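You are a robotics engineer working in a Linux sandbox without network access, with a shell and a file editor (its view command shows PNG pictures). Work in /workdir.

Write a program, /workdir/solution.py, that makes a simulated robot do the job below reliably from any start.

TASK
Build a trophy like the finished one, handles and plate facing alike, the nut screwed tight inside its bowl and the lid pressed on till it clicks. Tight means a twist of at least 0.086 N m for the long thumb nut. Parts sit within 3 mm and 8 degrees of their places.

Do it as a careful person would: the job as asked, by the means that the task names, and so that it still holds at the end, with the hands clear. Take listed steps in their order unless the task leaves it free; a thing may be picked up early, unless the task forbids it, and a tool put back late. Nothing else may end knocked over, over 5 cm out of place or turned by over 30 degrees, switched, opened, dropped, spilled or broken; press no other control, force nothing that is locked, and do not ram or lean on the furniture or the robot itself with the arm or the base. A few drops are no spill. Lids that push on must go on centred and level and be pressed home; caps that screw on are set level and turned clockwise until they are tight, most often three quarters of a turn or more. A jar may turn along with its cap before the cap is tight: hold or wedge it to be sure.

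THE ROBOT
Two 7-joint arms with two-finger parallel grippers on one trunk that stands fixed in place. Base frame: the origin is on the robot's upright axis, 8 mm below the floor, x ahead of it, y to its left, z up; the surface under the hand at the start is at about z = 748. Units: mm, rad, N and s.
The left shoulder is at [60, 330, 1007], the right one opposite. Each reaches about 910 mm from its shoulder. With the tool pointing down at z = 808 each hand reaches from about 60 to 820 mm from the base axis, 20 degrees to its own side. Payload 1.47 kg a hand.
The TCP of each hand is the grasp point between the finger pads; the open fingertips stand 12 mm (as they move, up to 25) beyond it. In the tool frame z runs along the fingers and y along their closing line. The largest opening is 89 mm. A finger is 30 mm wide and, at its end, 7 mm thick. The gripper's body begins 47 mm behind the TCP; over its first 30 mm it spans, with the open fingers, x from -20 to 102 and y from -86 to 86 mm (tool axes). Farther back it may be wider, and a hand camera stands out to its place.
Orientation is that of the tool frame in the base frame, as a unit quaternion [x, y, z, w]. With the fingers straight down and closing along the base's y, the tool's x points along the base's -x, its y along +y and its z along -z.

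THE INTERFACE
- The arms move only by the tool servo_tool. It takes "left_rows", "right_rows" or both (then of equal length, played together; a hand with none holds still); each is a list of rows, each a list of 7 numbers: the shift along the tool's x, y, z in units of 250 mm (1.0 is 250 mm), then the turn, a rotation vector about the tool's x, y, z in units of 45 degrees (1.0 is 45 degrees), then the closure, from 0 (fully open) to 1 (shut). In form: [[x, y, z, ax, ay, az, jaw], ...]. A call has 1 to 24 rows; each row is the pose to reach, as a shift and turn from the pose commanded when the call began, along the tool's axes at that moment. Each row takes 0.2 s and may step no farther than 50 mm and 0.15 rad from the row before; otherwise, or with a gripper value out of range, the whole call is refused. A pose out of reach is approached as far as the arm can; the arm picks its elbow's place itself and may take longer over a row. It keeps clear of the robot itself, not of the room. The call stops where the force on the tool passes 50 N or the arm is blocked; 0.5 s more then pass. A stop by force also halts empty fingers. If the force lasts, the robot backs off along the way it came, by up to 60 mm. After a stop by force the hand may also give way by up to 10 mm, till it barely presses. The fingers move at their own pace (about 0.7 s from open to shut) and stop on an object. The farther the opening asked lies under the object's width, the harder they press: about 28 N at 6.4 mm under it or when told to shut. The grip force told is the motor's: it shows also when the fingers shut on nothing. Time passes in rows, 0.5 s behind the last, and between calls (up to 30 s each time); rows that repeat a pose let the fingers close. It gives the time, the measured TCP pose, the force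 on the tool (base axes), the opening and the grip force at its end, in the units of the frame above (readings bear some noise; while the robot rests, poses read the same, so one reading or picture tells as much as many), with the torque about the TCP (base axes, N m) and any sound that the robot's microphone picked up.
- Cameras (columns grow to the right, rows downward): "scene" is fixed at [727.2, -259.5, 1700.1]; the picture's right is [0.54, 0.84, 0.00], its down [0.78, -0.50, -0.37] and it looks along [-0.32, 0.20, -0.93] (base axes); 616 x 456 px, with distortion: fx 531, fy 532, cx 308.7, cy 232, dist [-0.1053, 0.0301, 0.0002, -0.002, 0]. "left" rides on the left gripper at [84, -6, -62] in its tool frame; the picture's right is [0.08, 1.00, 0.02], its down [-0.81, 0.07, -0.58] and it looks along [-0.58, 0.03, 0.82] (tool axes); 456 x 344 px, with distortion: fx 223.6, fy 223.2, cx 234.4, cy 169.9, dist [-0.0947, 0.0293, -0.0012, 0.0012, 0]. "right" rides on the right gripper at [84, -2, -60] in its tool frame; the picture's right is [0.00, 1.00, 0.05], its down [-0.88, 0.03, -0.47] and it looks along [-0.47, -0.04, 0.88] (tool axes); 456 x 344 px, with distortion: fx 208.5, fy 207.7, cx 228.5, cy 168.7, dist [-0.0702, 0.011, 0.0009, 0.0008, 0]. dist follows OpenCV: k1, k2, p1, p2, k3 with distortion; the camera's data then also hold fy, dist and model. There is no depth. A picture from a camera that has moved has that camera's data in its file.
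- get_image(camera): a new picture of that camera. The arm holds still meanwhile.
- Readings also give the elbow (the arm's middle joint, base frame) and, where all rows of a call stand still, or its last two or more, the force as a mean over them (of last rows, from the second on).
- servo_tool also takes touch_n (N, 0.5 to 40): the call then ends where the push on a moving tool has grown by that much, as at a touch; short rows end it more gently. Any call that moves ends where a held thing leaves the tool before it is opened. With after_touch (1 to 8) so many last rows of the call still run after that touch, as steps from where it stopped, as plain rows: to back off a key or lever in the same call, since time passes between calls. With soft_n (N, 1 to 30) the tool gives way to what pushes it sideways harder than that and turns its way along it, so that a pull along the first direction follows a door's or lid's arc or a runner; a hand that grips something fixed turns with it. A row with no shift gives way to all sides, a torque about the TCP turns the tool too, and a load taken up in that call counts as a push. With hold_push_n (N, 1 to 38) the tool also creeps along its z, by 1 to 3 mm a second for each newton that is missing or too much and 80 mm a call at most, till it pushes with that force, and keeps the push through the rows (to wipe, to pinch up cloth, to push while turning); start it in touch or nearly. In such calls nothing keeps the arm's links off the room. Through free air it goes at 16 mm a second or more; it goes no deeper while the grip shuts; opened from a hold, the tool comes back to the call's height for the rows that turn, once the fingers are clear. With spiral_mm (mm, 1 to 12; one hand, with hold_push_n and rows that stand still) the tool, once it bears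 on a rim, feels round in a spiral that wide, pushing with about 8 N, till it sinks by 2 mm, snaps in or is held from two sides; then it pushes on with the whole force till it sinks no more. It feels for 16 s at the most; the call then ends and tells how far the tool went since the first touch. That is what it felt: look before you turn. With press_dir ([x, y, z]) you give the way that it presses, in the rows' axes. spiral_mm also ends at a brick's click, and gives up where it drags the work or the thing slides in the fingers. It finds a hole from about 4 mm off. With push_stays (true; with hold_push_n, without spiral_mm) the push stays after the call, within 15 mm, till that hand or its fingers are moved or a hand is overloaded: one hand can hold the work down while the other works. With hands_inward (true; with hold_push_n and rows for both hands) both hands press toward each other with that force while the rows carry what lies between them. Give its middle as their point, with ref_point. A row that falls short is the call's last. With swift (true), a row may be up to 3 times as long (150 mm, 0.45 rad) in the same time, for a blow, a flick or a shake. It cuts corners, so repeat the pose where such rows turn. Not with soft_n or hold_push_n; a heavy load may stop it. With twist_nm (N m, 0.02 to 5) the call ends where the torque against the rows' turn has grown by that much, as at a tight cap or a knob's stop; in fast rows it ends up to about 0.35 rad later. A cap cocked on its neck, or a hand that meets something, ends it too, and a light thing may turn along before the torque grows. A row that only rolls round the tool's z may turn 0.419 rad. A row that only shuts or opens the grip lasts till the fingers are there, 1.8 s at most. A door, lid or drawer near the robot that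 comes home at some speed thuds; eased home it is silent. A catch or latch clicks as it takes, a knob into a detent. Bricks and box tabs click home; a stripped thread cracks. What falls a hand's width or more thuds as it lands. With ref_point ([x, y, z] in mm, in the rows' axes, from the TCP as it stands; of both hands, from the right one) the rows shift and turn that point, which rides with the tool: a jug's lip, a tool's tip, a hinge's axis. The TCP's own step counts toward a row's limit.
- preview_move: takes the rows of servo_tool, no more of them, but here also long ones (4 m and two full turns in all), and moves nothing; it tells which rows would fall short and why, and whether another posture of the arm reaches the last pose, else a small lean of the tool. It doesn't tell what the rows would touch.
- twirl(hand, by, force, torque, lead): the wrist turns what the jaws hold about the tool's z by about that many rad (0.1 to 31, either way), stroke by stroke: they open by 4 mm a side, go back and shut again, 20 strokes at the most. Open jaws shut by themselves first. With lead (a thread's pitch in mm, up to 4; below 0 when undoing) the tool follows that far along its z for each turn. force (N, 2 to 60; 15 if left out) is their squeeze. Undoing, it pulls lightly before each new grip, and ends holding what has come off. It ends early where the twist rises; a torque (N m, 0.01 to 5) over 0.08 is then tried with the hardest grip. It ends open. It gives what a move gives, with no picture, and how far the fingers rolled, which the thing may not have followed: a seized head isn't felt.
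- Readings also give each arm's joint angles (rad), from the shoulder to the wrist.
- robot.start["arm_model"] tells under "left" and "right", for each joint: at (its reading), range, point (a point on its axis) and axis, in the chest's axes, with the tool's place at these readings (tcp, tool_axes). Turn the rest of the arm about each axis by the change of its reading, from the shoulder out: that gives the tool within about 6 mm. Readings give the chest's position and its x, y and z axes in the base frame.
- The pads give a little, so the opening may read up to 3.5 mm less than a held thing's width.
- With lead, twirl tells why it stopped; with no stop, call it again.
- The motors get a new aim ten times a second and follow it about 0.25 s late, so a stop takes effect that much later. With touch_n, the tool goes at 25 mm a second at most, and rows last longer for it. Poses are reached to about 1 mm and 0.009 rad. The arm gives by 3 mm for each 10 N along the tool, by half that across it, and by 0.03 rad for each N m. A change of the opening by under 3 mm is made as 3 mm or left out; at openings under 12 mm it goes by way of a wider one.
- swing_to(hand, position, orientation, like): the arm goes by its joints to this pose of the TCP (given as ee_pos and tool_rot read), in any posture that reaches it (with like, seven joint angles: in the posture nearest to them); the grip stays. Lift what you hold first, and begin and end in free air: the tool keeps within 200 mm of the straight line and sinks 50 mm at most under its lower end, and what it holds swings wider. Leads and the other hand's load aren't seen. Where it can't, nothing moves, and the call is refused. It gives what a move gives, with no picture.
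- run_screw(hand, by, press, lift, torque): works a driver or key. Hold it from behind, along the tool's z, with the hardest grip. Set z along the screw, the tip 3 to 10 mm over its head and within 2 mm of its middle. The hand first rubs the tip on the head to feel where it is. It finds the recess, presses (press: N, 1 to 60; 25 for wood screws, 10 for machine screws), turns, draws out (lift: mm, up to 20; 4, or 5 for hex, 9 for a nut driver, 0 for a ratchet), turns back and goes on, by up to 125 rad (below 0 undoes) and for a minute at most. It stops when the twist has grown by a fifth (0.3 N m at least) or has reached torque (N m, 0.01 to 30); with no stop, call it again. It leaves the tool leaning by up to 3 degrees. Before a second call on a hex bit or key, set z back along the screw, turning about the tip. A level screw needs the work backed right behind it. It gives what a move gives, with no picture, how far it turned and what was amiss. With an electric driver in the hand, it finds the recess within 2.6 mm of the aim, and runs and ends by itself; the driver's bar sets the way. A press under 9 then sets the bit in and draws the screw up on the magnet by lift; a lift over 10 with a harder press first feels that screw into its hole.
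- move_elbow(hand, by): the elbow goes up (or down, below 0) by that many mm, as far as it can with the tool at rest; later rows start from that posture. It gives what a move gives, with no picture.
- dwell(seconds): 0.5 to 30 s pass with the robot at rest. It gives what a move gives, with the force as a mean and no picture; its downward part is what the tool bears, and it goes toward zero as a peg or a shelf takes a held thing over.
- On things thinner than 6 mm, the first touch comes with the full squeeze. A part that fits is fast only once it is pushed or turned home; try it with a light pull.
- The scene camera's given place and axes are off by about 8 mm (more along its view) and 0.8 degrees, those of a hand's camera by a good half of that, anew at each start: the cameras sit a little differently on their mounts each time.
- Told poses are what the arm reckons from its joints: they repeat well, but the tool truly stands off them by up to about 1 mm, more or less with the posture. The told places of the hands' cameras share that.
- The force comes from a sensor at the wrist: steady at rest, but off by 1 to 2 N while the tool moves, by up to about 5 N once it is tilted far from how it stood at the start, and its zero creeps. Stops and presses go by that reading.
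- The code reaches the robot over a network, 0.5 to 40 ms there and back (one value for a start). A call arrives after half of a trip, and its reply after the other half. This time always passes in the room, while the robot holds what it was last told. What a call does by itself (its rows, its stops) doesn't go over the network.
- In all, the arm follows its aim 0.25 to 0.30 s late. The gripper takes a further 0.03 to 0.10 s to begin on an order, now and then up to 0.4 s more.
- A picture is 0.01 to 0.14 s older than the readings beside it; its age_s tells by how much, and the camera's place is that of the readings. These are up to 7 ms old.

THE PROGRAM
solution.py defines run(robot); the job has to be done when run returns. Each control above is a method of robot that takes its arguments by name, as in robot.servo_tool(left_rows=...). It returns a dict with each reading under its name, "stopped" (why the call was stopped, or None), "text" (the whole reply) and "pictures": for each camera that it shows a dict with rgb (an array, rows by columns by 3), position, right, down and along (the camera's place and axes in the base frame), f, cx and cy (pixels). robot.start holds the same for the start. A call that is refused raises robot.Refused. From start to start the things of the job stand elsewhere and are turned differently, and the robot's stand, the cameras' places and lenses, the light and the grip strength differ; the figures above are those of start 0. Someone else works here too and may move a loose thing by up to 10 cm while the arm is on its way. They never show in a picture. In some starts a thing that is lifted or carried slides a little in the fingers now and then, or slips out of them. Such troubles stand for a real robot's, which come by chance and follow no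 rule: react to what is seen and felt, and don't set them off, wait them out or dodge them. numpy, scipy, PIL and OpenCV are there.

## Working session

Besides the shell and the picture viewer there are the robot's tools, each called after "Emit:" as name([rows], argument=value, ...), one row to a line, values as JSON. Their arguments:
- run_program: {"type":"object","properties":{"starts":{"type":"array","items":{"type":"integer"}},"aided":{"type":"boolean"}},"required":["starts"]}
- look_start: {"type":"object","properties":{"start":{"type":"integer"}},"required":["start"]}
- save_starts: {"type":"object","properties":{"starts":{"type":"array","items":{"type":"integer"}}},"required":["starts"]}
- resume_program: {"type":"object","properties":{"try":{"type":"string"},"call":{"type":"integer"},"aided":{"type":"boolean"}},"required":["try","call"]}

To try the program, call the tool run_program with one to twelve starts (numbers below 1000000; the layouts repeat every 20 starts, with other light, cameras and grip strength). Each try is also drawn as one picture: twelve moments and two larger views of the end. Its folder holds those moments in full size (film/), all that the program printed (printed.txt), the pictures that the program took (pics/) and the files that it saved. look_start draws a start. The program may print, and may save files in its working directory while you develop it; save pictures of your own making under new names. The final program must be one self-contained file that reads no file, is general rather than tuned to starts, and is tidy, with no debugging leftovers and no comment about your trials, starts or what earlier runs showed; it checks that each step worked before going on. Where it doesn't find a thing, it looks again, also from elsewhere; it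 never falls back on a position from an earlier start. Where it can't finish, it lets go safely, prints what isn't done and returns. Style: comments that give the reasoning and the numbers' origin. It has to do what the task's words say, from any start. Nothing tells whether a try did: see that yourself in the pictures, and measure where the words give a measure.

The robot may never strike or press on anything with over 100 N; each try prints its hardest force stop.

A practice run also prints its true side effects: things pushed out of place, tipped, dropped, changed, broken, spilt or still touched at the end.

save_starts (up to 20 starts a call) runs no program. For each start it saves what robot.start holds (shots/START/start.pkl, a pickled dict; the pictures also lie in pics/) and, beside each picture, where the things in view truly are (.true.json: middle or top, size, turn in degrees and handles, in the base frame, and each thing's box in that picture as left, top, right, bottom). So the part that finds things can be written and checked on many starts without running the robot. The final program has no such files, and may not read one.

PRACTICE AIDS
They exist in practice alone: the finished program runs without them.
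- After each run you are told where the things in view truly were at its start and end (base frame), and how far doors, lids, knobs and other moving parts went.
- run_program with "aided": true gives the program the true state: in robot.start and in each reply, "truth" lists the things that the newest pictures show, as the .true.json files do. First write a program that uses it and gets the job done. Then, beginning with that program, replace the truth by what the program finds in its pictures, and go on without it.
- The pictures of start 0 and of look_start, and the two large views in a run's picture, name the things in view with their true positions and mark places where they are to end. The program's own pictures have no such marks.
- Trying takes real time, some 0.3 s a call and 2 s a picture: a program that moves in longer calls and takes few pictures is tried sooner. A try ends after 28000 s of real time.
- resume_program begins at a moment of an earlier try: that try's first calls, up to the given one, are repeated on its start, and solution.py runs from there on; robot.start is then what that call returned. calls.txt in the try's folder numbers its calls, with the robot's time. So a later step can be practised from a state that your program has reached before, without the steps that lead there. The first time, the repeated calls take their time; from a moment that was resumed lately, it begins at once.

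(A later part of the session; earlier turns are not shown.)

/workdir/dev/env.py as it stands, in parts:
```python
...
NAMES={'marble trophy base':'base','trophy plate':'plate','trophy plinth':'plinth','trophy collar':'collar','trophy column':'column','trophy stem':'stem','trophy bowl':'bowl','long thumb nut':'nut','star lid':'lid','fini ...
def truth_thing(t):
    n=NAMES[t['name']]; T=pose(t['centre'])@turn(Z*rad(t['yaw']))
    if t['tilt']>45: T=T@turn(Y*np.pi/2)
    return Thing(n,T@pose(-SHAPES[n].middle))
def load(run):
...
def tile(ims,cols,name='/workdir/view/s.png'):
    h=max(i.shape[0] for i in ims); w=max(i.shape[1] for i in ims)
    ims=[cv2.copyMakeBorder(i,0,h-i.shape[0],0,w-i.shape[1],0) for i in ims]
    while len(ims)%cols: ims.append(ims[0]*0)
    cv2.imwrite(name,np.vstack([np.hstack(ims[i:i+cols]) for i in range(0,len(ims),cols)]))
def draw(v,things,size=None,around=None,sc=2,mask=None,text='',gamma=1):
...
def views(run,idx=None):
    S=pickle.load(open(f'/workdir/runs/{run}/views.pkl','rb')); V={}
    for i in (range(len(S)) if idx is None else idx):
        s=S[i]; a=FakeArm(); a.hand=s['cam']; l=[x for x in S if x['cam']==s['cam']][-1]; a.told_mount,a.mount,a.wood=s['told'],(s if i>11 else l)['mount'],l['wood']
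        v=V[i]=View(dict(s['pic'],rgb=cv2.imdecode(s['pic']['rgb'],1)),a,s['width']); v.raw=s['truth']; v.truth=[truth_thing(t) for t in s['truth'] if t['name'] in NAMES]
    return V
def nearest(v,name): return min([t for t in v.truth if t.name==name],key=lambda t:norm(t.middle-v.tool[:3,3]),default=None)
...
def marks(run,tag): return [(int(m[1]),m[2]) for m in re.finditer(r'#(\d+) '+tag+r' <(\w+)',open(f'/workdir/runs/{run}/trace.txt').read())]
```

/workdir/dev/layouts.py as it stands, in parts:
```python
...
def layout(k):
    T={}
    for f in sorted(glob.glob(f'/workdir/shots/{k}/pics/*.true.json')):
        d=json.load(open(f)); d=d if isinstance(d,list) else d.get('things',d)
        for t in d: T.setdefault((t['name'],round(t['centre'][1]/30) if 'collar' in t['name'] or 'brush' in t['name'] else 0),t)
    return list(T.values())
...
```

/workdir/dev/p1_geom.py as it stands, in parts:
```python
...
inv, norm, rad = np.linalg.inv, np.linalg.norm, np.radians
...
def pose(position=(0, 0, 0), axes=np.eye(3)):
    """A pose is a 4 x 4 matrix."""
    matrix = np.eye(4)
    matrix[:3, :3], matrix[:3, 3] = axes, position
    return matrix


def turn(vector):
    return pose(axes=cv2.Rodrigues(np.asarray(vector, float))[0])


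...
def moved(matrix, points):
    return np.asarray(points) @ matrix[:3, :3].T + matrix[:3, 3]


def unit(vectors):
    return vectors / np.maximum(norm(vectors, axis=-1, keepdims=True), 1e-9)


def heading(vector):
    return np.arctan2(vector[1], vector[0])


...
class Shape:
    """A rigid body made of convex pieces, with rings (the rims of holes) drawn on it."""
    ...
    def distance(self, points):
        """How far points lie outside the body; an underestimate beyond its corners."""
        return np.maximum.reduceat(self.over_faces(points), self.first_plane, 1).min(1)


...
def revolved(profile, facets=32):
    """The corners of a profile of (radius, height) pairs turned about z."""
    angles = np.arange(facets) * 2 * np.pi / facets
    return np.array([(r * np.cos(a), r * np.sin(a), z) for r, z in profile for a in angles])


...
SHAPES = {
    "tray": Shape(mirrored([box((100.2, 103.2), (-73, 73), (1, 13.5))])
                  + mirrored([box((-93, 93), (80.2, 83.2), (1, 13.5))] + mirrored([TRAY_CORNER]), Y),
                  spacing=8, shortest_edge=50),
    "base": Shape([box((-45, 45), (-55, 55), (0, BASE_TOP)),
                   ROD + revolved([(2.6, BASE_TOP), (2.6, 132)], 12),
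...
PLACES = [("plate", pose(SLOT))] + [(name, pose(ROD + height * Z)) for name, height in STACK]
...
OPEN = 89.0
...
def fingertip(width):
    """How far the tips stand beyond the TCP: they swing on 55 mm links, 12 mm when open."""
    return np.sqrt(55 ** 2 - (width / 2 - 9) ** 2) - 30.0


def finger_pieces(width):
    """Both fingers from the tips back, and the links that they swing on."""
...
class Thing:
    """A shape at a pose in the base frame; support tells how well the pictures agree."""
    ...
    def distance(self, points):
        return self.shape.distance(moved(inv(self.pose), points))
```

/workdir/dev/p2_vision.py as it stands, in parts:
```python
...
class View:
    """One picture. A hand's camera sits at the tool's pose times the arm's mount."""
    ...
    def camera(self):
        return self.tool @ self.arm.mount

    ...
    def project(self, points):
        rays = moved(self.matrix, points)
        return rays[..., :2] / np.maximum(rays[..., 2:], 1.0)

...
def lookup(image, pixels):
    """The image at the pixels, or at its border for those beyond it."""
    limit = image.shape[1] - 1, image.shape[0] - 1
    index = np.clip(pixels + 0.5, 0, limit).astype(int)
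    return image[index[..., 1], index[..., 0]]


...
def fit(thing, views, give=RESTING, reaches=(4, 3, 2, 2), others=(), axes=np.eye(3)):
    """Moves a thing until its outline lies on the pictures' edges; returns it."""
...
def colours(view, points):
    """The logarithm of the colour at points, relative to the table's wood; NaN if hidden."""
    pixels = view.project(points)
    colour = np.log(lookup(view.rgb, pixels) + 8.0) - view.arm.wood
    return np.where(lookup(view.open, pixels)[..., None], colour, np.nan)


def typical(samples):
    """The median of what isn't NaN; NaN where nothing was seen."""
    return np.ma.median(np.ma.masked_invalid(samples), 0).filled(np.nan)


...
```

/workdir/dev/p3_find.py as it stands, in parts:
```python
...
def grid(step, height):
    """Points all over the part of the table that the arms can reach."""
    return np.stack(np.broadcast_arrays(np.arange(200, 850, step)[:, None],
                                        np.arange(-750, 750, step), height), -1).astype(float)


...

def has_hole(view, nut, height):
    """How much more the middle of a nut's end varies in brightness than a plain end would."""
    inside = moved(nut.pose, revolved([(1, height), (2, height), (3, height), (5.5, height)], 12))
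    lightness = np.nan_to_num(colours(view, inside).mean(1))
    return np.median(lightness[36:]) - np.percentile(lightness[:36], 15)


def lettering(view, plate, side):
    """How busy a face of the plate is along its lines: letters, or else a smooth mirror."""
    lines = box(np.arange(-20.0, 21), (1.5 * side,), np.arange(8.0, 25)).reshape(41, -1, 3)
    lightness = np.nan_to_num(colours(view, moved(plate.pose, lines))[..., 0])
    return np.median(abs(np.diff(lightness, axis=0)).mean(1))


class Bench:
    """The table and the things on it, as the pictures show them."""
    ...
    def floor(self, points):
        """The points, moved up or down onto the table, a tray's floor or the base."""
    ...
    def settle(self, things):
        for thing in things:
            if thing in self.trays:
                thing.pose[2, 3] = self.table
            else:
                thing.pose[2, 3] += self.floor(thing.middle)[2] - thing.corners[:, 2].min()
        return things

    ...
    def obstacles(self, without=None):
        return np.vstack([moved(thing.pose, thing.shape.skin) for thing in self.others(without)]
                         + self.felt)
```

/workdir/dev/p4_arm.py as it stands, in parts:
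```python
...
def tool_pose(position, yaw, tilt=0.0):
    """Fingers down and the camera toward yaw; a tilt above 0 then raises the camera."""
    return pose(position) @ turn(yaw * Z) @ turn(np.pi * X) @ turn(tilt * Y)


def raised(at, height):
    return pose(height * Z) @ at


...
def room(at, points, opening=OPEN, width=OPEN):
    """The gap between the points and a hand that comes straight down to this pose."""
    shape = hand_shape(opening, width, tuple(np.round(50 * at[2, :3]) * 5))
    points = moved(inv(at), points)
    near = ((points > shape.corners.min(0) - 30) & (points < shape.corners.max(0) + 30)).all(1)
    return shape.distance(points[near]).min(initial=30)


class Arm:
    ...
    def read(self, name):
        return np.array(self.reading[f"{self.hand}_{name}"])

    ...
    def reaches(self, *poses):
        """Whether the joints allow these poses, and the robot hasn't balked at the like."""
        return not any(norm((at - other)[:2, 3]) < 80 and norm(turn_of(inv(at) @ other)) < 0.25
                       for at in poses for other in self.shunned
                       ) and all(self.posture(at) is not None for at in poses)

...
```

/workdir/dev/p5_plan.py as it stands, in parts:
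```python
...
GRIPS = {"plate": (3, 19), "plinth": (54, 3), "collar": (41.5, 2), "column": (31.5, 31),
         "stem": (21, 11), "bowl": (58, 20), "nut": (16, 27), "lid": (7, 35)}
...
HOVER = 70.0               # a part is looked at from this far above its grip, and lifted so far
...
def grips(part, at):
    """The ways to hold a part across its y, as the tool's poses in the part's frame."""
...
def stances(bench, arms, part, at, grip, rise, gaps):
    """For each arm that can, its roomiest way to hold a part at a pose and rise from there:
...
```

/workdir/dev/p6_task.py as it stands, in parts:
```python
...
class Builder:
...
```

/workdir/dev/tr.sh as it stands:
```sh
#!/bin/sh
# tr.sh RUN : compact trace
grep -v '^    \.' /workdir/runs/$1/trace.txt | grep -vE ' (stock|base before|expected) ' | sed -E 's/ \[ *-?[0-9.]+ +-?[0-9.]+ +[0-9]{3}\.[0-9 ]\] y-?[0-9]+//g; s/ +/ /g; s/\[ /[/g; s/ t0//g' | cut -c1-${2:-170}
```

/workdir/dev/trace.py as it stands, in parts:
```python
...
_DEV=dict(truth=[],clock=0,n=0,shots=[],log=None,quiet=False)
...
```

View /workdir/view/s.png

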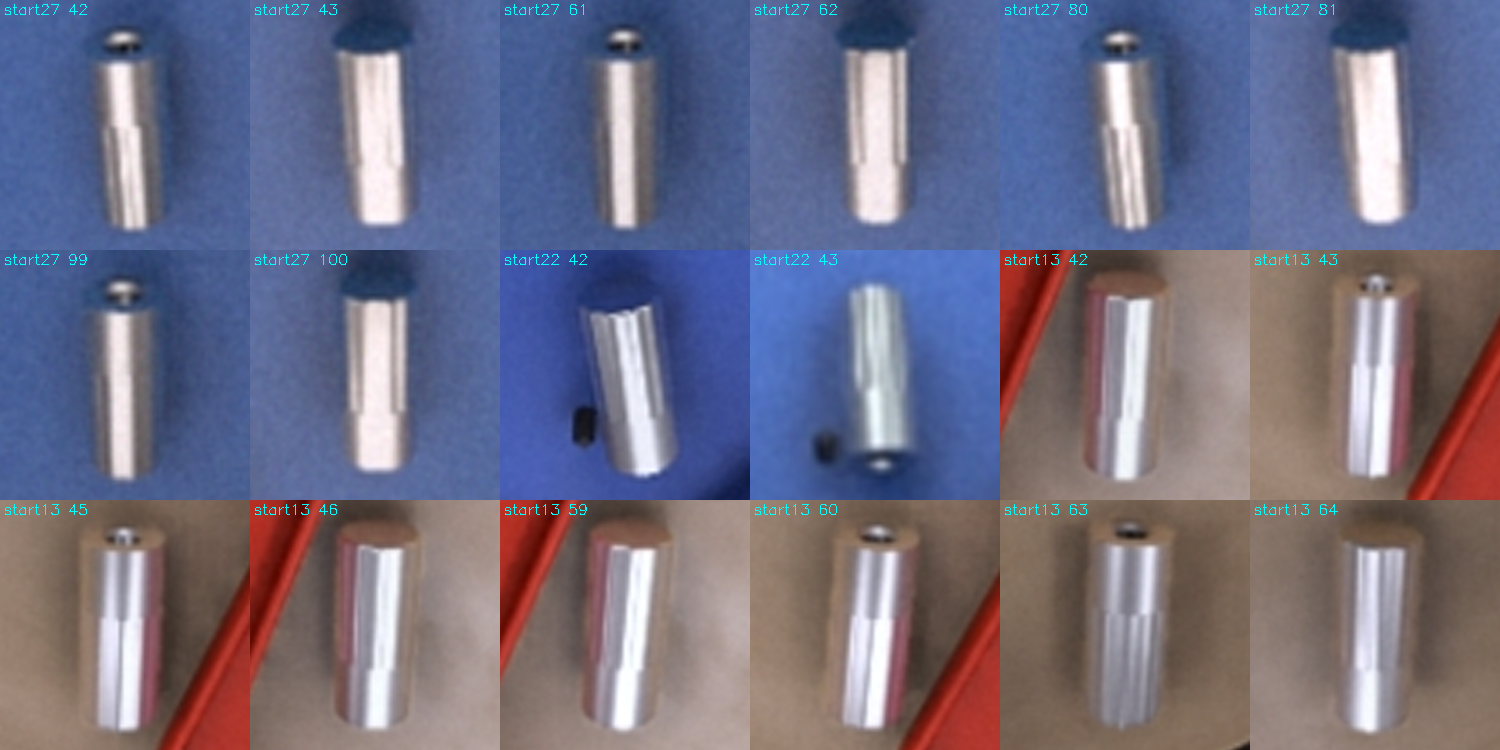

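```bash
cd /workdir && python3 - <<'EOF'
import re
s=open('dev/p3_find.py').read()
a=s.index('def has_hole'); b=s.index('def lettering')
s=s[:a]+'''def has_hole(view, nut, height):
    """How much the middle of a lying nut's end stands out from its left and right: a bore
    is dark above and gleams below, while the closed end is plain."""
    rows = moved(nut.pose, height * Z) + np.arange(-5.0, 2.1, 0.5)[:, None, None] * Z
    across = np.outer((-5, 0, 5), unit(np.cross(Z, nut.pose[:3, 2])))
    left, middle, right = np.nan_to_num(colours(view, rows + across).mean(2)).T
    return np.ptp(middle - (left + right) / 2)


'''+s[b:]
open('dev/p3_find.py','w').write(s)
EOF
cat > dev/t13.py <<'EOF'
exec(open('/workdir/dev/env.py').read())
for run in sys.argv[1:]:
    for i,n in marks(run,r'inspect \[[^\]]*\]'):
        if n!='nut': continue
        V=list(views(run,[i-1,i]).values())
        t=nearest(V[0],'nut')
        best=None
        for yaw in np.arange(0,np.pi,.1):
            T=pose(t.middle)@turn(yaw*Z)@turn(np.pi/2*Y)@pose(-20*Z)
            p=fit(Thing('nut',T),V)
            if best is None or p.support>best.support: best=p
        out=[]
        for v in V:
            h=0 if norm(moved(best.pose,0*Z)-v.camera[:3,3])<norm(moved(best.pose,40*Z)-v.camera[:3,3]) else 40
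            out.append([has_hole(v,Thing('nut',best.pose@pose(d*Z)),h) for d in (-1.5,0,1.5)])
        print(run,i,round(best.support,2),np.array(out).ravel())
EOF
python3 dev/t13.py 016_start27 016_start22 016_start13
```

```text
016_start27 43 0.54 [1.14 1.17 1.92 0.28 0.15 0.27]
016_start27 62 0.56 [1.26 1.27 1.25 0.46 0.11 0.19]
016_start27 81 0.5 [1.17 0.86 0.73 0.41 0.14 0.2 ]
016_start27 100 0.57 [1.15 0.63 0.6  0.33 0.15 0.21]
016_start22 43 0.61 [0.09 0.12 0.22 1.   0.94 0.82]
016_start13 43 0.5 [0.35 0.07 0.18 0.19 0.4  0.22]
016_start13 46 0.54 [0.29 0.39 0.34 0.2  0.11 0.2 ]
016_start13 60 0.51 [0.37 0.11 0.16 0.13 0.43 0.75]
016_start13 64 0.39 [0.27 0.94 1.23 0.09 0.07 0.15]
```

```bash
cd /workdir && python3 - <<'EOF'
s=open('dev/p3_find.py').read()
a=s.index('def has_hole'); b=s.index('def lettering')
s=s[:a]+'''def has_hole(view, nut, height):
    rows = moved(nut.pose, height * Z) + np.arange(-3.0, 2.1, 0.5)[:, None, None] * Z
    across = np.outer(np.arange(-4.0, 5), unit(np.cross(Z, nut.pose[:3, 2])))
    lightness = np.nan_to_num(colours(view, rows + across).mean(2))
    return lightness.std(1).mean()


'''+s[b:]
open('dev/p3_find.py','w').write(s)
EOF
python3 dev/t13.py 016_start27 016_start22 016_start13
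```

```text
016_start27 43 0.54 [0.2  0.28 0.24 0.06 0.04 0.05]
016_start27 62 0.56 [0.24 0.29 0.22 0.04 0.04 0.04]
016_start27 81 0.5 [0.22 0.24 0.19 0.06 0.04 0.04]
016_start27 100 0.57 [0.25 0.31 0.21 0.04 0.04 0.04]
016_start22 43 0.61 [0.02 0.02 0.03 0.29 0.25 0.15]
016_start13 43 0.5 [0.1  0.03 0.02 0.11 0.2  0.18]
016_start13 46 0.54 [0.1  0.18 0.12 0.04 0.02 0.04]
016_start13 60 0.51 [0.09 0.02 0.03 0.09 0.2  0.22]
016_start13 64 0.39 [0.12 0.34 0.27 0.04 0.04 0.04]
```

```bash
cd /workdir && python3 - <<'EOF'
s=open('dev/p3_find.py').read()
a=s.index('def has_hole'); b=s.index('def lettering')
s=s[:a]+'''def bore(view, nut, height):
    """How much an end of a lying nut varies from left to right: the bore is dark with a
    gleam in it, while the closed end is plain."""
    rows = moved(nut.pose, height * Z) + np.arange(-4.0, 1.1, 0.5)[:, None, None] * Z
    across = np.outer(np.arange(-4.0, 5), unit(np.cross(Z, nut.pose[:3, 2])))
    return np.nan_to_num(colours(view, rows + across).mean(2)).std(1).max()


'''+s[b:]
open('dev/p3_find.py','w').write(s)
EOF
sed -i 's/has_hole/bore/' dev/t13.py dev/p6_task.py; python3 dev/t13.py 016_start27 016_start22 016_start13; dev/tr.sh 016_start13 200 | sed -n '/#43/,$p'
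```

```text
016_start27 43 0.54 [0.38 0.39 0.33 0.06 0.06 0.12]
016_start27 62 0.56 [0.4  0.4  0.35 0.05 0.05 0.05]
016_start27 81 0.5 [0.37 0.35 0.31 0.07 0.05 0.07]
016_start27 100 0.57 [0.39 0.39 0.33 0.05 0.06 0.05]
016_start22 43 0.61 [0.02 0.03 0.04 0.36 0.42 0.27]
016_start13 43 0.5 [0.13 0.03 0.11 0.13 0.24 0.24]
016_start13 46 0.54 [0.19 0.24 0.18 0.07 0.03 0.11]
016_start13 60 0.51 [0.1  0.03 0.07 0.17 0.25 0.32]
016_start13 64 0.39 [0.18 0.47 0.53 0.04 0.05 0.05]
384 #43 confirm <nut 0.45 t90 E[-0.8 1.2 -0.6] t90>
384 #43 inspect [0.8 16. ] <nut 0.50 t90 E[-0.7 1.4 -0.6] t90>
384 #43 RELAY [440. -40. 733. 42.5] 20.00
409 #44 confirm <nut 0.56 t90 E[0.3 1.9 -0.6] t90>
415 #44 SETBACK the hand met something on its way to the nut
434 #46 confirm <nut 0.55 t90 E[-0.1 1.6 -0.6] t90>
434 #46 inspect [11.3 3.1] <nut 0.49 t90 E[-0.1 1.6 -0.6] t90>
434 #46 RELAY [440. -40. 733. 42.5] 20.00
434 #46 RELAY [440. 20. 733. 44.] 20.00
434 #46 RELAY [500. -60. 733. 47.] 20.00
434 #46 RELAY [500. 10. 733. 41.9] 20.00
434 #46 SETBACK the nut can't be gripped where it is
479 #58 SURVEY 730.44 <tray 0.73 E[0.8 -1.4 -3.3] dy-0> <tray 0.74 E[-34.6 433.8 -3.3] dy-23> <base 0.69 E[0. -0.6 -0.2] dy-0>
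523 #60 confirm <nut 0.41 t90 E[1.3 -1.4 -0.6] t90>
523 #60 inspect [7.2 56.6] <nut 0.48 t90 E[1.5 -1.5 -0.6] t90>
523 #60 RELAY [440. -40. 730.4 42.5] 20.00
551 #61 confirm <nut 0.51 t90 E[1.2 -0.7 -0.6] t90>
557 #62 confirm <nut 0.44 t90 E[1. -1.2 -0.6] t90>
558 #62 gripped 16.00
594 #64 confirm <nut 0.46 t90 E[0.9 1.4 -0.6] t90>
594 #64 inspect [75.9 2.9] <nut 0.42 t90 E[0.7 1.5 -0.6] t90>
594 #64 MOVE <nut 0.42 t90 E[0.7 1.5 -0.6] t90> left 15.00 -90.00 32
605 #65 confirm <nut 0.63 t90 E[1.2 1.3 -0.6] t90>
610 #66 confirm <nut 0.34 t90 E[0.5 1.7 -0.6] t90>
611 #66 gripped 15.70
623 #67 in hand <nut 0.56 E[0.3 -0.4 0.2] t1> [-0.6 -0.1 0. ]
623 #67 base <base 0.45 E[0.1 0.2 -0.2] dy-1>
628 #67 seated [-0.6 -0.4 0.5]
636 #68 base <base 0.74 E[-0.6 -0.5 -0.2] dy-0>
636 #68 placed <nut 0.55 E[0.1 -0.4 0.4]>
640 #68 gripped 16.00
777 #68 twirled the twist at the wrist rose to the torque asked for [-0.3 0.9 -6. ]
780 #69 tight <bowl 0.66 E[-0. 0.3 -0.6] dy1> <nut 0.56 E[0. -0.4 5.4]> <base 0.74 E[-0.6 -0.5 -0.2] dy-0>
780 #69 MOVE <lid 0.70 E[-0.4 -0.4 -0.1] dy-0> right 20.00 0.00 23
789 #70 confirm <lid 0.76 E[-0.3 -0.3 -0.1] dy-1>
795 #71 confirm <lid 0.72 E[-0.3 -0.7 -0.1] dy-0>
796 #71 gripped 8.00
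805 #72 in hand <lid 0.59 E[0.3 0.8 3.4] dy-0> [1.4 0. -0.7]
805 #72 base <base 0.67 E[-0. -0.4 -0.2] dy-1>
810 #72 seated [0.2 -0.2 3.6]
812 #73 in hand <lid 0.62 E[-0.1 0.5 1.6] dy0> [1.2 -0.1 0.5]
812 #73 base <base 0.67 E[-0.1 -0.4 -0.2] dy-1>
817 #73 seated [0.2 0.1 2.6]
823 #73 SNAP 28
828 #74 base <base 0.66 E[0.2 -0.4 -0.2] dy-1>
828 #74 placed <lid 0.67 E[0.5 0.3 0.4] dy2>
```

```bash
cd /workdir && awk '/#44 confirm/{f=1} f{print; n++} n>7{exit}' runs/016_start13/trace.txt | cut -c1-230; awk '/#72 base/{f=1} f{print; n++} n>22{exit}' runs/016_start13/trace.txt | cut -c1-110; cat > dev/t14.py <<'EOF'
exec(open('/workdir/dev/env.py').read())
run=sys.argv[1]; idx=list(map(int,sys.argv[3:])); V=views(run,idx)
tile([draw(V[i],[],sc=float(sys.argv[2]),text=str(i)) for i in idx],min(len(idx),3))
EOF
python3 dev/t14.py 016_start13 1.5 44 61
```

```text
409 #44 confirm <nut 0.56 [ 610.3 -332.1  738.4] y28 t90 E[ 0.3  1.9 -0.6] t90>
    . 410.1 r [ 595.6 -340.1  828.3] e[0.9 0.3 0.9] r3 F[-0.1  0.3  0.1] w22.7 q[-0.   0.4  0.   2.  -0.   0.8 -0.5]  
    . 414.4 r [ 595.1 -340.   762. ] e[0.4 0.4 4.6] r3 F[-0.2  0.1  0.9] w22.7 q[-0.   0.5  0.   2.  -0.   0.6 -0.5] ['touch_n'] ['stopped in row 18 (right hand): the force on the tool changed by as much as was asked; the commande
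    . 415.4 r [ 595.1 -340.   762. ] e[0.4 0.4 4.6] r3 F[-0.4  0.2  0.7] w22.7 q[-0.   0.5  0.   2.  -0.   0.6 -0.5] ['touch_n'] ['stopped in row 2 (right hand): the force on the tool changed by as much as was asked; the commanded
415 #44 SETBACK the hand met something on its way to the nut
    . 416.3 l [ 300.2  519.8 1099.6] e[ 0.2 -0.2 -0.4] r5 F[ 0.1  0.3 -0.5] w89.0 q[-0.6 -0.6 -0.   2.2 -0.   1.5 -0.1]  
    . 418.7 r [ 594.8 -340.7 1050.2] e[ 0.1 -0.3  0.2] r3 F[0.1 0.3 0.1] w22.7 q[-0.   0.2  0.   1.6 -0.   1.4 -0.5]  
    . 422.9 r [ 617.1 -335.5 1050.1] e[-0.   0.3  0.1] r2 F[-0.3  0.3  0.2] w22.7 q[ 0.1  0.3 -0.1  1.4  0.   1.4  2.6]  
805 #72 base <base 0.67 [609.   -8.4 804.8] y74 t0 E[-0.  -0.4 -0.2] t0 dy-1>
    . 806.6 r [594.8  -6.2 956.1] e[-0.3 -0.2 -0.3] r4 F[-0.1  0.4  0. ] w8.0 q[ 0.6  0.6 -0.1  1.3  0.   1.3 
    . 808.5 r [595.2  -6.2 949.6] e[ 0.1 -0.2  1.2] r4 F[-0.1  0.4  0.2] w8.0 q[ 0.6  0.6 -0.   1.3  0.   1.3 
    . 809.3 r [595.4  -6.2 949.5] e[ 0.3 -0.2  1.1] r3 F[0.1 0.4 2. ] w8.0 q[ 0.6  0.6 -0.   1.3  0.   1.3 -0.
    . 810.4 r [595.3  -6.2 949.5] e[ 0.2 -0.2  7.6] r2 F[-0.2  0.3  1. ] w8.0 q[ 0.6  0.6 -0.   1.3  0.   1.3 
810 #72 seated [ 0.2 -0.2  3.6]
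    . 812.5 r [594.5  -5.8 986.3] e[-0.6  0.2 -0.1] r4 F[-0.2  0.4 -0.4] w8.0 q[ 0.6  0.6 -0.   1.2  0.   1.4 
812 #73 expected <lid 0.59 [594.6  -5.7 957.1] y74 t0 E[-0.4 -0.7  2.1] t0 dy0>
812 #73 in hand <lid 0.62 [594.9  -4.5 956.6] y74 t0 E[-0.1  0.5  1.6] t0 dy0> [ 1.2 -0.1  0.5]
812 #73 base <base 0.67 [608.9  -8.4 804.8] y74 t0 E[-0.1 -0.4 -0.2] t0 dy-1>
    . 813.7 r [594.6  -5.8 957.6] e[-0.5  0.  -0. ] r2 F[-0.5  0.3  0.2] w8.0 q[ 0.6  0.6 -0.   1.3  0.   1.3 
    . 815.4 r [595.2  -5.8 949.7] e[0.1 0.  0.1] r2 F[-0.1  0.3 -0.1] w8.0 q[ 0.6  0.6 -0.   1.3  0.   1.3 -0.
    . 816.6 r [595.3  -5.7 949.7] e[0.2 0.1 6.6] r2 F[-0.1  0.3  0.6] w8.0 q[ 0.6  0.6 -0.   1.3  0.   1.3 -0.
817 #73 seated [0.2 0.1 2.6]
    . 818.7 r [595.7  -5.4 949.5] e[ 0.6  0.4 -0.2] r5 F[-3.  -0.8 11.5] w8.0 q[ 0.6  0.6 -0.   1.3  0.   1.3 
    . 820.9 r [595.7  -5.3 949.3] e[ 0.   0.1 -0.2] r5 F[-4.4 -2.4 19.1] w8.0 q[ 0.6  0.6 -0.   1.3  0.   1.2 
    . 823.0 r [595.4  -5.1 948.3] e[-0.3  0.2 -1. ] r3 F[-9.4 -4.7 27.2] w8.0 q[ 0.6  0.6 -0.   1.3  0.   1.2 
823 #73 SNAP 28
    . 824.8 r [595.2  -5.2 948.2] e[-0.2 -0.1 -0.1] r3 F[-0.2  0.5  0.1] w14.7 q[ 0.6  0.6 -0.   1.3  0.   1.2
    . 825.9 r [595.4  -5.8 965.4] e[  0.   -0.7 -21.8] r10 F[-0.1  0.4 -0.2] w14.7 q[ 0.6  0.6 -0.   1.3  0.  
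    . 826.8 r [595.3  -5.3 987.6] e[-0.1 -0.2  0.4] r3 F[-0.2  0.4 -0.1] w14.7 q[ 0.6  0.5 -0.   1.2  0.   1.3
    . 827.6 r [595.4  -5.2 987.5] e[ 0.  -0.1  0.3] r3 F[-0.2  0.4 -0.1] w14.7 q[ 0.6  0.5 -0.   1.2  0.   1.3
828 #74 base <base 0.66 [609.2  -8.4 804.8] y74 t0 E[ 0.2 -0.4 -0.2] t0 dy-1>
```

View /workdir/view/s.png

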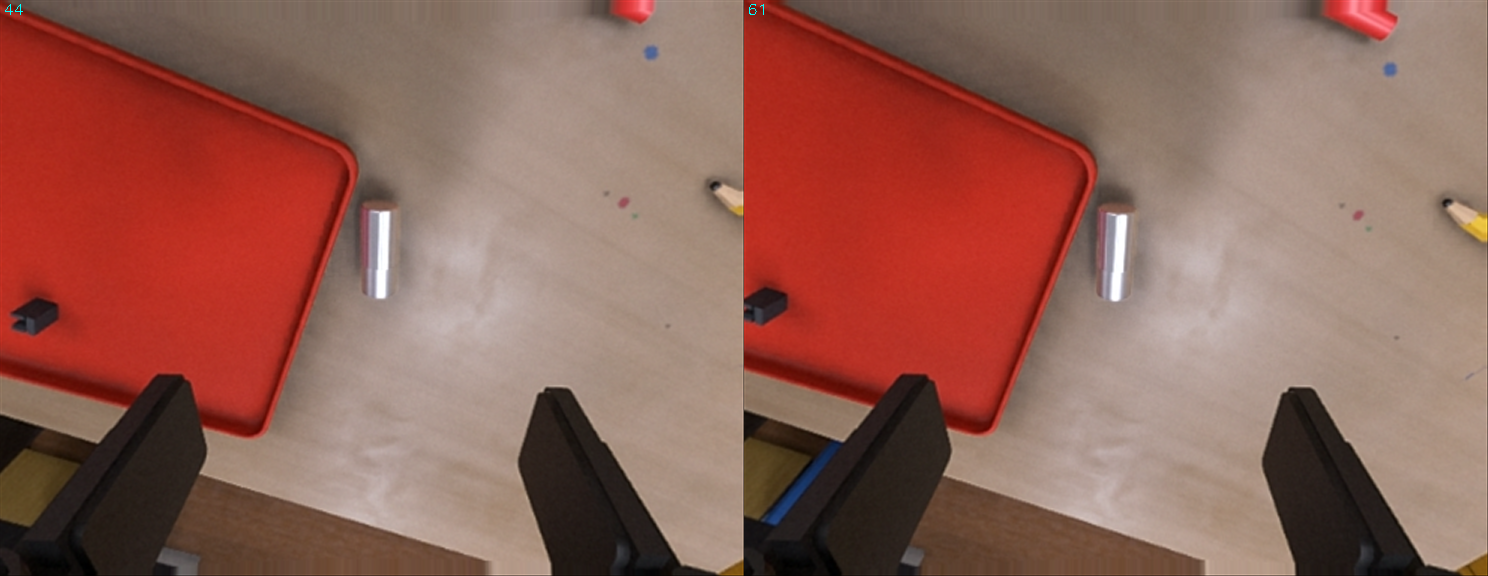

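```bash
cd /workdir && for r in 015_start14 016_start0 016_start13 016_start21 016_start22 016_start27 016_start38; do echo $r; grep -hE " (expected|in hand|seated|CAUGHT|spiral|SNAP|SETBACK) " runs/$r/trace.txt | grep -v '^    \.' | sed -E 's/ \[ *-?[0-9.]+ +-?[0-9.]+ +[0-9]{3}\.[0-9 ]\] y-?[0-9]+//g; s/ +/ /g; s/\[ /[/g; s/ t0//g; s/^[0-9]+ #[0-9]+ //; s/expected <([a-z]+) [0-9.]+/\n\1/; s/in hand <[a-z]+/|/; s/> \[.*//' | tr '\n' ' ' | sed -E 's/  +/\n/g' | cut -c1-150 | head -11; echo; done
```

```text
015_start14
 plate E[-0.6 -0.3 -0.4] dy-0> | 0.72 t2 E[-1.2 -0.8 -0.9] dy-0> CAUGHT -3.20 spiral [-1.2 -0.5 -15.5] seated [-0.6 0. 0.5]
plinth E[0.1 -0.5 -0.7] dy0> | 0.83 t4 E[1.1 0.4 -4.4] dy0> seated [-0.1 -0. 100.6]
collar E[0.1 0.1 -0.6]> | 0.77 E[-0.5 0.7 4.5]> seated [0.2 -0.2 -0.2]
column E[-0.8 -1.5 -0. ] t1> | 0.80 t1 E[-1.1 -2.1 2.6] t1> seated [-0.3 -0.2 0.3]
collar E[0.8 -0.6 0.3]> | 0.80 t6 E[0.3 -0.7 3.6]> seated [-0.1 -0.5 0.4]
stem E[0.2 1. -1.1]> | 0.55 t1 E[0.4 -0.2 0.3]> seated [0.2 0.3 -0.2]
bowl E[-0.4 -0.8 -0.4] dy0> | 0.69 t1 E[-0.7 -1.5 0.3] dy0> seated [0.1 -0.3 0.2]
nut E[-0.1 -0.2 -0.2]> | 0.75 t1 E[-0.2 -1.3 0.9]> CAUGHT -1.40 spiral [0.2 -1.1 -5.7] seated [0.8 -0.4 -0.4]
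lid E[0. 0.3 0.1] dy-0> | 0.70 t2 E[0.5 0.9 0.4] dy-0> seated [0.2 -0.3 1. ] SNAP 20 SETBACK the arm fell short of its aim 

016_start0
SETBACK the plate isn't where it was
plate E[-0.2 0.1 -0.9] dy-0> | 0.65 E[-0.1 -0.2 -0.9] dy-0 seated [0.7 0. 0.1]
plinth E[-0.7 -0.3 -0. ] dy0> | 0.96 E[-0.6 0.1 0.2] dy0 seated [-0.2 -0.3 0.7]
collar E[-0.3 0.8 1.5] t2> | 0.77 E[-0.3 0.1 1.2] t2 seated [-0.6 0. 2.6]
column E[-0.8 0.2 -1.1]> | 0.80 E[-0.8 -0.4 -0.6] seated [0.5 0.1 0.5] SETBACK the collar can't be gripped where it is SETBACK the collar can't be gri

016_start13
 plate E[-0.6 -0.5 0.1] dy-0> | 0.76 E[-0.5 0.2 -0. ] dy-0 seated [-0.6 0. 0.2]
plinth E[-0.2 -0.1 -1.2] dy-0> | 0.83 E[0. -0.2 0.4] dy-0 seated [0.4 -0.4 0.9]
collar E[0.1 -0.5 -0. ]> | 0.86 E[0.1 -0.4 2.2] seated [0.1 0.3 2.2]
column E[0.6 -0.4 0.3]> | 0.85 E[0.5 -0.3 0.4] seated [0.1 0.1 0.3]
collar E[0.1 -0.8 0.2]> | 0.82 E[-0. -1. -0.2] seated [-0.4 0.6 -0.1]
stem E[0.3 -0.5 0.1]> | 0.51 E[0.3 -0.7 0.5] seated [0.3 -0.5 0.3]
bowl E[0.4 0.2 -0.7] dy-0> | 0.72 E[0.6 0.8 0.5] dy-0 seated [0. 0.7 1.1] SETBACK the hand met something on its way to the nut SETBACK the nut can't b
nut E[0.3 -0.4 -0.4] t1> | 0.56 E[0.3 -0.4 0.2] t1 seated [-0.6 -0.4 0.5]
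lid E[-0.1 -0.6 2.7] dy-0> | 0.59 E[0.3 0.8 3.4] dy-0 seated [0.2 -0.2 3.6]
lid E[-0.4 -0.7 2.1] dy0> | 0.62 E[-0.1 0.5 1.6] dy0 seated [0.2 0.1 2.6] SNAP 28 

016_start21
 plate E[-1.1 1.5 -0.6] dy-0> | 0.78 E[-1.4 1.5 -0.6] dy-0 seated [-0.1 0.5 -0.2] SETBACK the plinth can't be gripped where it is SETBACK the plinth c

016_start22
 plate E[0.4 -0.7 -1.1] dy0> | 0.75 E[1.2 -0.8 -1.1] dy0 seated [-0.1 -0.4 -0.7]
plinth E[0.1 1.6 -0.9] dy0> | 0.81 E[-0.1 1. -0.7] dy0 seated [0.1 0.5 0.8]
collar E[0. 0.9 -1.4]> | 0.79 E[0.1 0.5 -1.1] seated [0.4 -0.4 1.2]
column E[-0.9 -0.5 -0.6]> | 0.76 E[-1. -0.5 -0.2] seated [-0. -0.5 0.6]
collar E[0.3 -0.8 -0.7]> | 0.37 E[-0.1 -0.7 -0.2] seated [0.7 0.2 0.5]
stem E[-0.3 -0.4 0. ]> | 0.55 E[0.2 -0.4 0.4] seated [0.6 0.3 1. ]
bowl E[0.7 -0.2 -0.2] dy-0> | 0.67 E[1.3 -0.2 1.2] dy-0 seated [0.3 0.1 1.5]
nut E[0.4 -0. -1. ]> | 0.75 E[0.5 -0. -1.5] seated [-0.3 -0.4 -0.8]
lid E[0. -0.4 -0.2] dy0> | 0.64 E[-0.2 -0.4 0.1] dy0 seated [0.3 0.1 0.8] SNAP 20 

016_start27
 plate E[0.6 1. 0.2] dy-0> | 0.76 E[0.2 1.1 0.2] dy-0 seated [-0.1 -0.3 0.8]
plinth E[0.8 1.1 -1.6] dy0> | 0.75 E[0.9 0.6 0. ] dy0 seated [-0.2 -0. 0.9]
collar E[0.3 -0.6 0.1]> | 0.79 E[0.3 -0.3 -0. ] seated [0.6 0.4 0.4]
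column E[1. 0.8 -1.3]> | 0.77 E[1.4 1. -0.6] seated [-0.1 -0.2 0. ]
collar E[0.5 -0.5 0.3]> | 0.83 E[0.6 0.7 -0.2] seated [0.2 0.7 0. ]
stem E[1.3 1.2 -0.1] t1> | 0.60 E[1.8 1.4 -0.1] t1 seated [0.3 -0.1 0.4]
bowl E[0.4 0.4 0. ] dy-0> | 0.69 E[0.3 0.3 0.8] dy-0 seated [-0.1 0.3 1.1]
nut E[-0.1 -0.4 0.2] t180> | 0.56 E[-0.1 -0.2 1.2] t180 CAUGHT 1.73 spiral [1. 0.5 1.1]
nut E[-0.4 0.1 0.1] t180> | 0.52 E[-0.3 0.3 1.3] t180 CAUGHT 1.54 spiral [-0.3 0.9 0.7]
nut E[-0.4 -0.5 -0.8] t178> | 0.43 E[-0.2 -0.4 1.1] t178 CAUGHT 1.58 spiral [1.5 0.4 1.3] SETBACK the nut doesn't go down to its place
nut E[-0.6 -1. -0. ] t180> | 0.37 E[-0.5 -0.9 1.3] t180 CAUGHT 1.59 spiral [-0.7 0.3 1.1]

016_start38
SETBACK the arm fell short of its aim
plate E[-0. 0.2 1. ] dy-0> | 0.78 E[-0.1 0.2 0.9] dy-0 seated [0.5 0. -0.1] SETBACK the plinth can't be gripped where it is SETBACK the plinth can't b
```

```bash
cd /workdir && cat dev/t8.py dev/t4.py dev/layouts.py; ls shots; python3 dev/layouts.py | head -70 | cut -c1-260
```

```text
"planner on the true layouts"
exec(open('/workdir/dev/env.py').read())
sys.path.insert(0,'/workdir/dev'); from layouts import layout
from multiprocessing import Pool
def one(k):
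    class R: start=pickle.load(open(f'shots/{k}/start.pkl','rb'))
    arms=[Arm(R,'left'),Arm(R,'right')]; L=layout(k); T=[truth_thing(t) for t in L if t['name'] in NAMES]
    b=Bench.__new__(Bench); b.base=[t for t in T if t.name=='base'][0]; b.table=b.base.pose[2,3]
    b.trays=b.settle if 0 else [t for t in T if t.name=='tray']; b.keep_out=[Thing('keep-out',pose([*t.middle[:2],b.table])) for t in T if 'fini' in t.name]
    b.parts=[t for t in T if t.name in GRIPS]; b.settle(b.trays+b.parts); b.clutter=np.zeros((0,3)); out=[]; t0=time.time()
    for name,place in PLACES:
        P=[p for p in b.parts if p.name==name]
        if P:
            part=P[0]; goal=b.base.pose@place; rise={'plate':46,'lid':177}.get(name,ROD_TOP)+25-place[2,3]
            if name=='nut': goal=raised(goal,6)
            for flip in range(2 if name=='nut' and part.pose[2,2]<.5 else 1):
                if flip: part.pose=part.pose@pose(40*Z)@turn(np.pi*X)
                M=moves(b,arms,part,part.pose,HOVER,goal,rise)
                if M: m=M[0]; out.append(f"{name[:4]} {m.arm.hand[0]}{m.merit:.0f}/{np.degrees(np.arcsin(m.hold[2,0])):.0f}")
                else: out.append(f"{name[:4]} NONE"+('' if any(stances(b,arms,part,part.pose,g,HOVER,(16,7)) for g in grips(part,part.pose)) else '!!'))
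            b.parts.remove(part)
        b.base.shape=Shape(b.base.shape.pieces+[moved(place,p) for p in SHAPES[name].pieces])
    return f"{k} t{time.time()-t0:.0f} "+'|'.join(out)
for o in Pool(2).imap(one,range(20)): print(o,flush=True)
exec(open('/workdir/dev/env.py').read())
from multiprocessing import Pool
cv2.setNumThreads(1)
def one(r):
    S,arms,truth=load(r); V=[s['v'] for s in S if s['tag']=='cal']; F=[]; out=[r[-2:]]; t0=time.time()
    for h,a in arms.items():
        s=[s for s in S if s['cam']==h and s['tag']=='cal']; a.wood=0
        F.append(View(dict(s[0]['pic'],rgb=np.mean([x['pic']['rgb'] for x in s],0).astype(np.uint8)),a,OPEN))
    b=Bench(F,V)
    zt=[t for s in S for t in s['truth'] if 'marble' in t['name']][0]['foot_top_z'][0]
    err=lambda t:min([norm((t.middle-u.middle)[:2]) for u in truth if u.name==t.name]+[999])
    out.append(f"z {b.table-zt:.1f} "+' '.join(f"{t.support:.2f}/{err(t):.1f}" for t in b.trays)+f" t{time.time()-t0:.0f}")
    for C in b.log:
        lim=20 if 'fini' in C[0].name else 5
        good=[c for c in C if err(c)<lim]; bad=[c for c in C if err(c)>=lim]
        out.append(f"{C[0].name[:4]} "+('' if good and good[0] is C[0] else 'WRONG ')+(f"{good[0].support*100:.0f}/{err(good[0]):.1f}" if good else 'MISS')+(f" x{bad[0].support*100:.0f}" if bad else ''))
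    return '|'.join(out)
R=list(pickle.load(open('dev/true_mounts.pkl','rb')))[:int(sys.argv[1])]; T=[]
for o in Pool(2).imap(one,R): print(o,flush=True)
import json,glob
def layout(k):
    T={}
    for f in sorted(glob.glob(f'/workdir/shots/{k}/pics/*.true.json')):
        d=json.load(open(f)); d=d if isinstance(d,list) else d.get('things',d)
        for t in d: T.setdefault((t['name'],round(t['centre'][1]/30) if 'collar' in t['name'] or 'brush' in t['name'] else 0),t)
    return list(T.values())
if __name__=='__main__':
    print(layout(0)[0])
    for k in range(20):
        L=layout(k)
        print(k,' '.join(f"{(t['name'].split()[0] if 'tray' in t['name'] or 'finis' in t['name'] else t['name'].split()[-1])[:4]}({t['centre'][0]:.0f},{t['centre'][1]:.0f}{','+str(round(t['yaw'])) if any(n in t['name'] for n in ('base','plate','nut')) else ''})" for t in sorted(L,key=lambda t:t['name']) if any(n in t['name'] for n in ('base','plate','nut','lid','tray','finis'))))
0
1
10
11
12
13
14
15
16
17
18
19
2
3
4
5
6
7
8
9
{'name': 'marble trophy base', 'centre': [603.0, -88.0, 822.0], 'size': [90.0, 110.0, 149.0], 'yaw': -99.0, 'tilt': 0, 'foot_top_z': [748.0, 896.0], 'box': [111, 152, 159, 209]}
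0 blue(543,158) nut(552,209,-40) base(603,-88,-99) red(499,-251) lid(466,-424) plat(500,-176,-170)
1 blue(567,168) nut(472,-397,-9) base(624,-101,-5) red(470,-232) lid(612,113) plat(516,-262,145)
2 blue(390,258) fini(443,509) nut(379,194,56) base(471,63,-14) red(499,-127) lid(539,-295) plat(550,-146,159)
3 blue(517,-241) fini(638,430) nut(522,-390,167) base(489,-22,56) red(539,188) lid(533,-318) plat(561,132,-178)
4 nut(439,-283,11) base(423,71,-130) red(458,-133) lid(459,269) plat(480,-185,14)
5 blue(480,280) nut(436,-279,-177) base(513,73,11) red(442,-122) lid(508,-304) plat(482,-158,-53)
6 blue(478,-322) fini(690,268) nut(458,-393,-168) base(611,-125,-150) red(548,102) lid(528,-354) plat(556,59,159)
7 blue(581,264) nut(556,303,69) base(568,40,-172) red(592,-140) lid(610,-301) plat(543,-117,172)
8 blue(426,-303) fini(574,284) nut(427,-372,180) base(545,-130,159) red(517,85) lid(419,-479) plat(555,18,-165)
9 blue(511,-209) fini(607,440) nut(479,-377,122) base(569,-12,134) red(563,216) lid(532,-253) plat(569,169,87)
10 blue(500,156) nut(595,-416,178) base(460,-45,-165) red(472,-252) lid(539,124) plat(502,-315,102)
11 blue(572,73) nut(601,-500,112) base(548,-127,-1) red(592,-329) lid(594,8) plat(625,-394,-11)
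12 blue(485,-100) fini(465,567) nut(537,-113,31) base(555,123,-152) red(470,322) lid(570,-228) plat(503,311,-83)
13 blue(509,216) nut(610,-334,29) base(609,-8,75) red(544,-218) lid(482,260) plat(497,-158,77)
14 blue(459,239) nut(430,190,-11) base(501,15,-128) red(437,-162) lid(509,178) plat(442,-238,13)
15 blue(472,320) nut(614,-251,167) base(567,127,139) red(496,-95) lid(524,-264) plat(445,-40,-16)
16 blue(514,-114) fini(497,519) nut(573,-264,-78) base(465,122,93) red(486,317) lid(555,-154) plat(495,261,-160)
17 blue(441,-273) fini(655,376) nut(425,-348,148) base(563,-82,-114) red(538,133) lid(471,-447) plat(556,91,-76)
18 blue(622,101) nut(567,-476,120) base(696,-93,-59) red(539,-274) lid(585,145) plat(502,-249,-82)
19 blue(543,356) fini(556,614) nut(564,445,-22) base(629,160,53) red(631,-63) lid(648,-218) plat(591,-9,-150)
```

```bash
cd /workdir && cat >> dev/env.py <<'EOF'
def builder_of(run,first=0,cache=True):
    "a Builder with the bench from a run's first survey"
    k=int(run.split('start')[1])%20
    class R: start=pickle.load(open(f'/workdir/shots/{k}/start.pkl','rb'))
    B=Builder(R); S=pickle.load(open(f'/workdir/runs/{run}/views.pkl','rb'))[first:first+12]; F=[];V=[]
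    _DEV['truth']=[t for s in S for t in s['truth']]
    for a in B.arms:
        P=[dict(s['pic'],rgb=cv2.imdecode(s['pic']['rgb'],1)) for s in S if s['cam']==a.hand]
        a.told_mount=a.mount=[s for s in S if s['cam']==a.hand][0]['told']
        V+=[View(p,a,OPEN) for p in P]; F.append(View(dict(P[0],rgb=np.uint8(np.mean([p['rgb'] for p in P],0))),a,OPEN))
    B.bench=Bench(F,V); B.views=V
    return B
def true_builder(k):
    sys.path.insert(0,'/workdir/dev'); from layouts import layout
    class R: start=pickle.load(open(f'/workdir/shots/{k}/start.pkl','rb'))
    B=Builder(R); T=[truth_thing(t) for t in layout(k) if t['name'] in NAMES]
    b=B.bench=Bench.__new__(Bench); b.base=[t for t in T if t.name=='base'][0]; b.table=b.base.pose[2,3]
    b.trays=[t for t in T if t.name=='tray']; b.keep_out=[Thing('keep-out',pose([*t.middle[:2],b.table])) for t in T if 'fini' in t.name]
    b.parts=[t for t in T if t.name in GRIPS]; b.settle(b.trays+b.parts); b.clutter=np.zeros((0,3)); b.felt=[]
    return B
EOF
cat > dev/t15.py <<'EOF'
exec(open('/workdir/dev/env.py').read())
for k in (0,1,12,16,18):
    B=true_builder(k); bench=B.bench
    for name,place in PLACES[:5]:
        P=[p for p in bench.parts if p.name==name]
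        ok=[p for p in P if any(stances(bench,B.arms,p,p.pose,g,HOVER,(16,7)) for g in grips(p,p.pose))]
        part=(ok or P)[0]
        if not ok:
            points=bench.obstacles(part); points = points[norm(points - part.middle, axis=1) < 150]
            ways = np.array([np.linspace(0, shift, 6) for shift in revolved([(15, 0), (25, 0)], 16)])
            gaps = np.array([[part.distance(points - shift).min(initial=30) for shift in way] for way in ways])
            best = (gaps[:, -1] + 3 * gaps.min(1)).argmax()
            tray=min(bench.trays,key=lambda t:norm(t.middle-part.middle))
            print(k,name,moved(inv(tray.pose),part.middle),gaps[best],ways[best,-1]@tray.pose[:3,:3])
            shift, points = ways[best, -1], bench.obstacles(part)
            for slack, side in itertools.product(rad((0, 45, -45, 90, -90, 135, -135, 180)), (1, -1)):
                hook = (tool_pose(0, heading(-shift) + slack, rad(35)) @ turn(side * rad(28) * X) @ pose((15, -7 * side, -fingertip(0))))
                at = pose(moved(part.pose, 2 * part.shape.middle)) @ hook
                ends = at, pose(shift) @ at, raised(at, HOVER)
                if k in(0,1): print('  ',np.degrees(slack),side,[round(room(e,points,0,0)) for e in ends],[a.reaches(*ends) for a in B.arms], moved(hook,np.vstack(finger_pieces(0)))[:,2].min())
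        bench.parts.remove(part)
        bench.base.shape=Shape(bench.base.shape.pieces+[moved(place,p) for p in SHAPES[name].pieces])
EOF
python3 dev/t15.py
```

```text
0 collar [-75.72 -52.49   8.  ] [ 4.27  6.01  7.74  9.36 11.06 12.81] [ 8.82 12.14  0.  ]
   0.0 1 [13, 9, 30] [True, True] 0.0
   0.0 -1 [10, 7, 30] [True, False] 0.0
   45.0 1 [11, 15, 30] [True, True] 0.0
   45.0 -1 [8, 5, 30] [True, True] 0.0
   -45.0 1 [1, -1, 30] [False, True] 0.0
   -45.0 -1 [10, 14, 30] [True, False] 0.0
   90.0 1 [1, 14, 26] [True, True] 0.0
   90.0 -1 [1, -1, 30] [False, True] 0.0
   -90.0 1 [14, 10, 30] [True, False] 0.0
   -90.0 -1 [11, 16, 30] [False, False] 0.0
   135.0 1 [14, 18, 30] [False, True] 0.0
   135.0 -1 [14, 13, 30] [True, False] 0.0
   -135.0 1 [11, 7, 30] [False, False] 0.0
   -135.0 -1 [15, 16, 30] [False, True] 0.0
   180.0 1 [12, 16, 30] [False, False] 0.0
   180.0 -1 [-4, 8, 28] [False, True] 0.0
1 plinth [-69.06  44.75  11.  ] [ 3.63  6.66 10.3  13.94 16.96 19.74] [ 21.76 -12.31   0.  ]
   0.0 1 [20, 22, 30] [False, True] 0.0
   0.0 -1 [17, 22, 30] [True, False] 0.0
   45.0 1 [12, 23, 30] [False, True] 0.0
   45.0 -1 [18, 18, 30] [False, False] 0.0
   -45.0 1 [18, 15, 30] [False, False] 0.0
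   -45.0 -1 [19, 22, 30] [True, False] 0.0
   90.0 1 [-20, 0, 12] [False, True] 0.0
   90.0 -1 [22, 30, 30] [False, False] 0.0
   -90.0 1 [18, 30, 30] [True, False] 0.0
   -90.0 -1 [16, 24, 30] [True, True] 0.0
   135.0 1 [13, 24, 28] [True, False] 0.0
   135.0 -1 [13, 19, 30] [False, False] 0.0
   -135.0 1 [23, 23, 30] [True, False] 0.0
   -135.0 -1 [17, 22, 30] [True, True] 0.0
   180.0 1 [19, 21, 30] [True, False] 0.0
   180.0 -1 [-7, -3, 7] [False, True] 0.0
1 collar [-77. -55.   8.] [ 3.08  6.52  9.97 13.43 16.87 20.32] [17.68 17.68  0.  ]
   0.0 1 [12, 5, 30] [True, False] 0.0
   0.0 -1 [12, 14, 30] [False, True] 0.0
   45.0 1 [10, 14, 30] [False, False] 0.0
   45.0 -1 [10, 10, 30] [False, False] 0.0
   -45.0 1 [2, -1, 30] [True, False] 0.0
   -45.0 -1 [9, 17, 30] [False, True] 0.0
   90.0 1 [10, 18, 30] [False, False] 0.0
   90.0 -1 [2, -1, 30] [True, False] 0.0
   -90.0 1 [13, 10, 30] [True, True] 0.0
   -90.0 -1 [11, 17, 30] [False, True] 0.0
   135.0 1 [13, 18, 30] [False, False] 0.0
   135.0 -1 [13, 8, 30] [True, False] 0.0
   -135.0 1 [11, 13, 30] [False, True] 0.0
   -135.0 -1 [12, 14, 30] [False, False] 0.0
   180.0 1 [11, 13, 30] [False, True] 0.0
   180.0 -1 [10, 17, 30] [True, False] 0.0
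12 collar [-72.12 -57.82   8.  ] [ 2.26  4.46  6.55  8.75 10.95 13.04] [10.13 11.06  0.  ]
16 collar [-70.91 -55.97   8.  ] [ 4.04  8.14 12.25 16.36 19.64 22.25] [13.62 20.97  0.  ]
18 plinth [-65.49  44.31  11.  ] [ 4.22  7.02  9.82 13.08 15.87 18.23] [ 17.05 -18.28   0.  ]
18 collar [-79.1  -56.39   8.  ] [ 1.34  4.84  8.68 12.53 15.56 18.48] [19.83 15.22  0.  ]
```

```bash
cd /workdir && cat > dev/t16.py <<'EOF'
exec(open('/workdir/dev/env.py').read())
from multiprocessing import Pool
cv2.setNumThreads(1)
def one(run):
    _DEV['quiet']=True
    B=builder_of(run); b=B.bench
    G=b.floor(grid(1.25,b.table)); M=np.nan_to_num(typical([np.where(lookup(v.open,v.project(G))[...,None],lookup(v.rgb,v.project(G)).astype(np.float32),np.nan) for v in B.views]))
    im=np.uint8(M[:,:,::-1]).copy(); px=lambda p:(int((p[1]+750)/1.25),int((p[0]-200)/1.25))
    for p in b.clutter: cv2.circle(im,px(p),1,(0,255,0),-1)
    for t in b.parts+[b.base]+b.keep_out: cv2.polylines(im,[cv2.convexHull(np.int32([px(p) for p in t.corners]))],True,(255,255,0))
    return im[50:450,100:1100]
tile(Pool(2).map(one,sys.argv[1:]),1)
EOF
export OMP_NUM_THREADS=1 OPENBLAS_NUM_THREADS=1; time python3 dev/t16.py 016_start0 016_start21 016_start38
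```

```text
real	1m41.306s
user	2m29.120s
sys	0m1.505s
```

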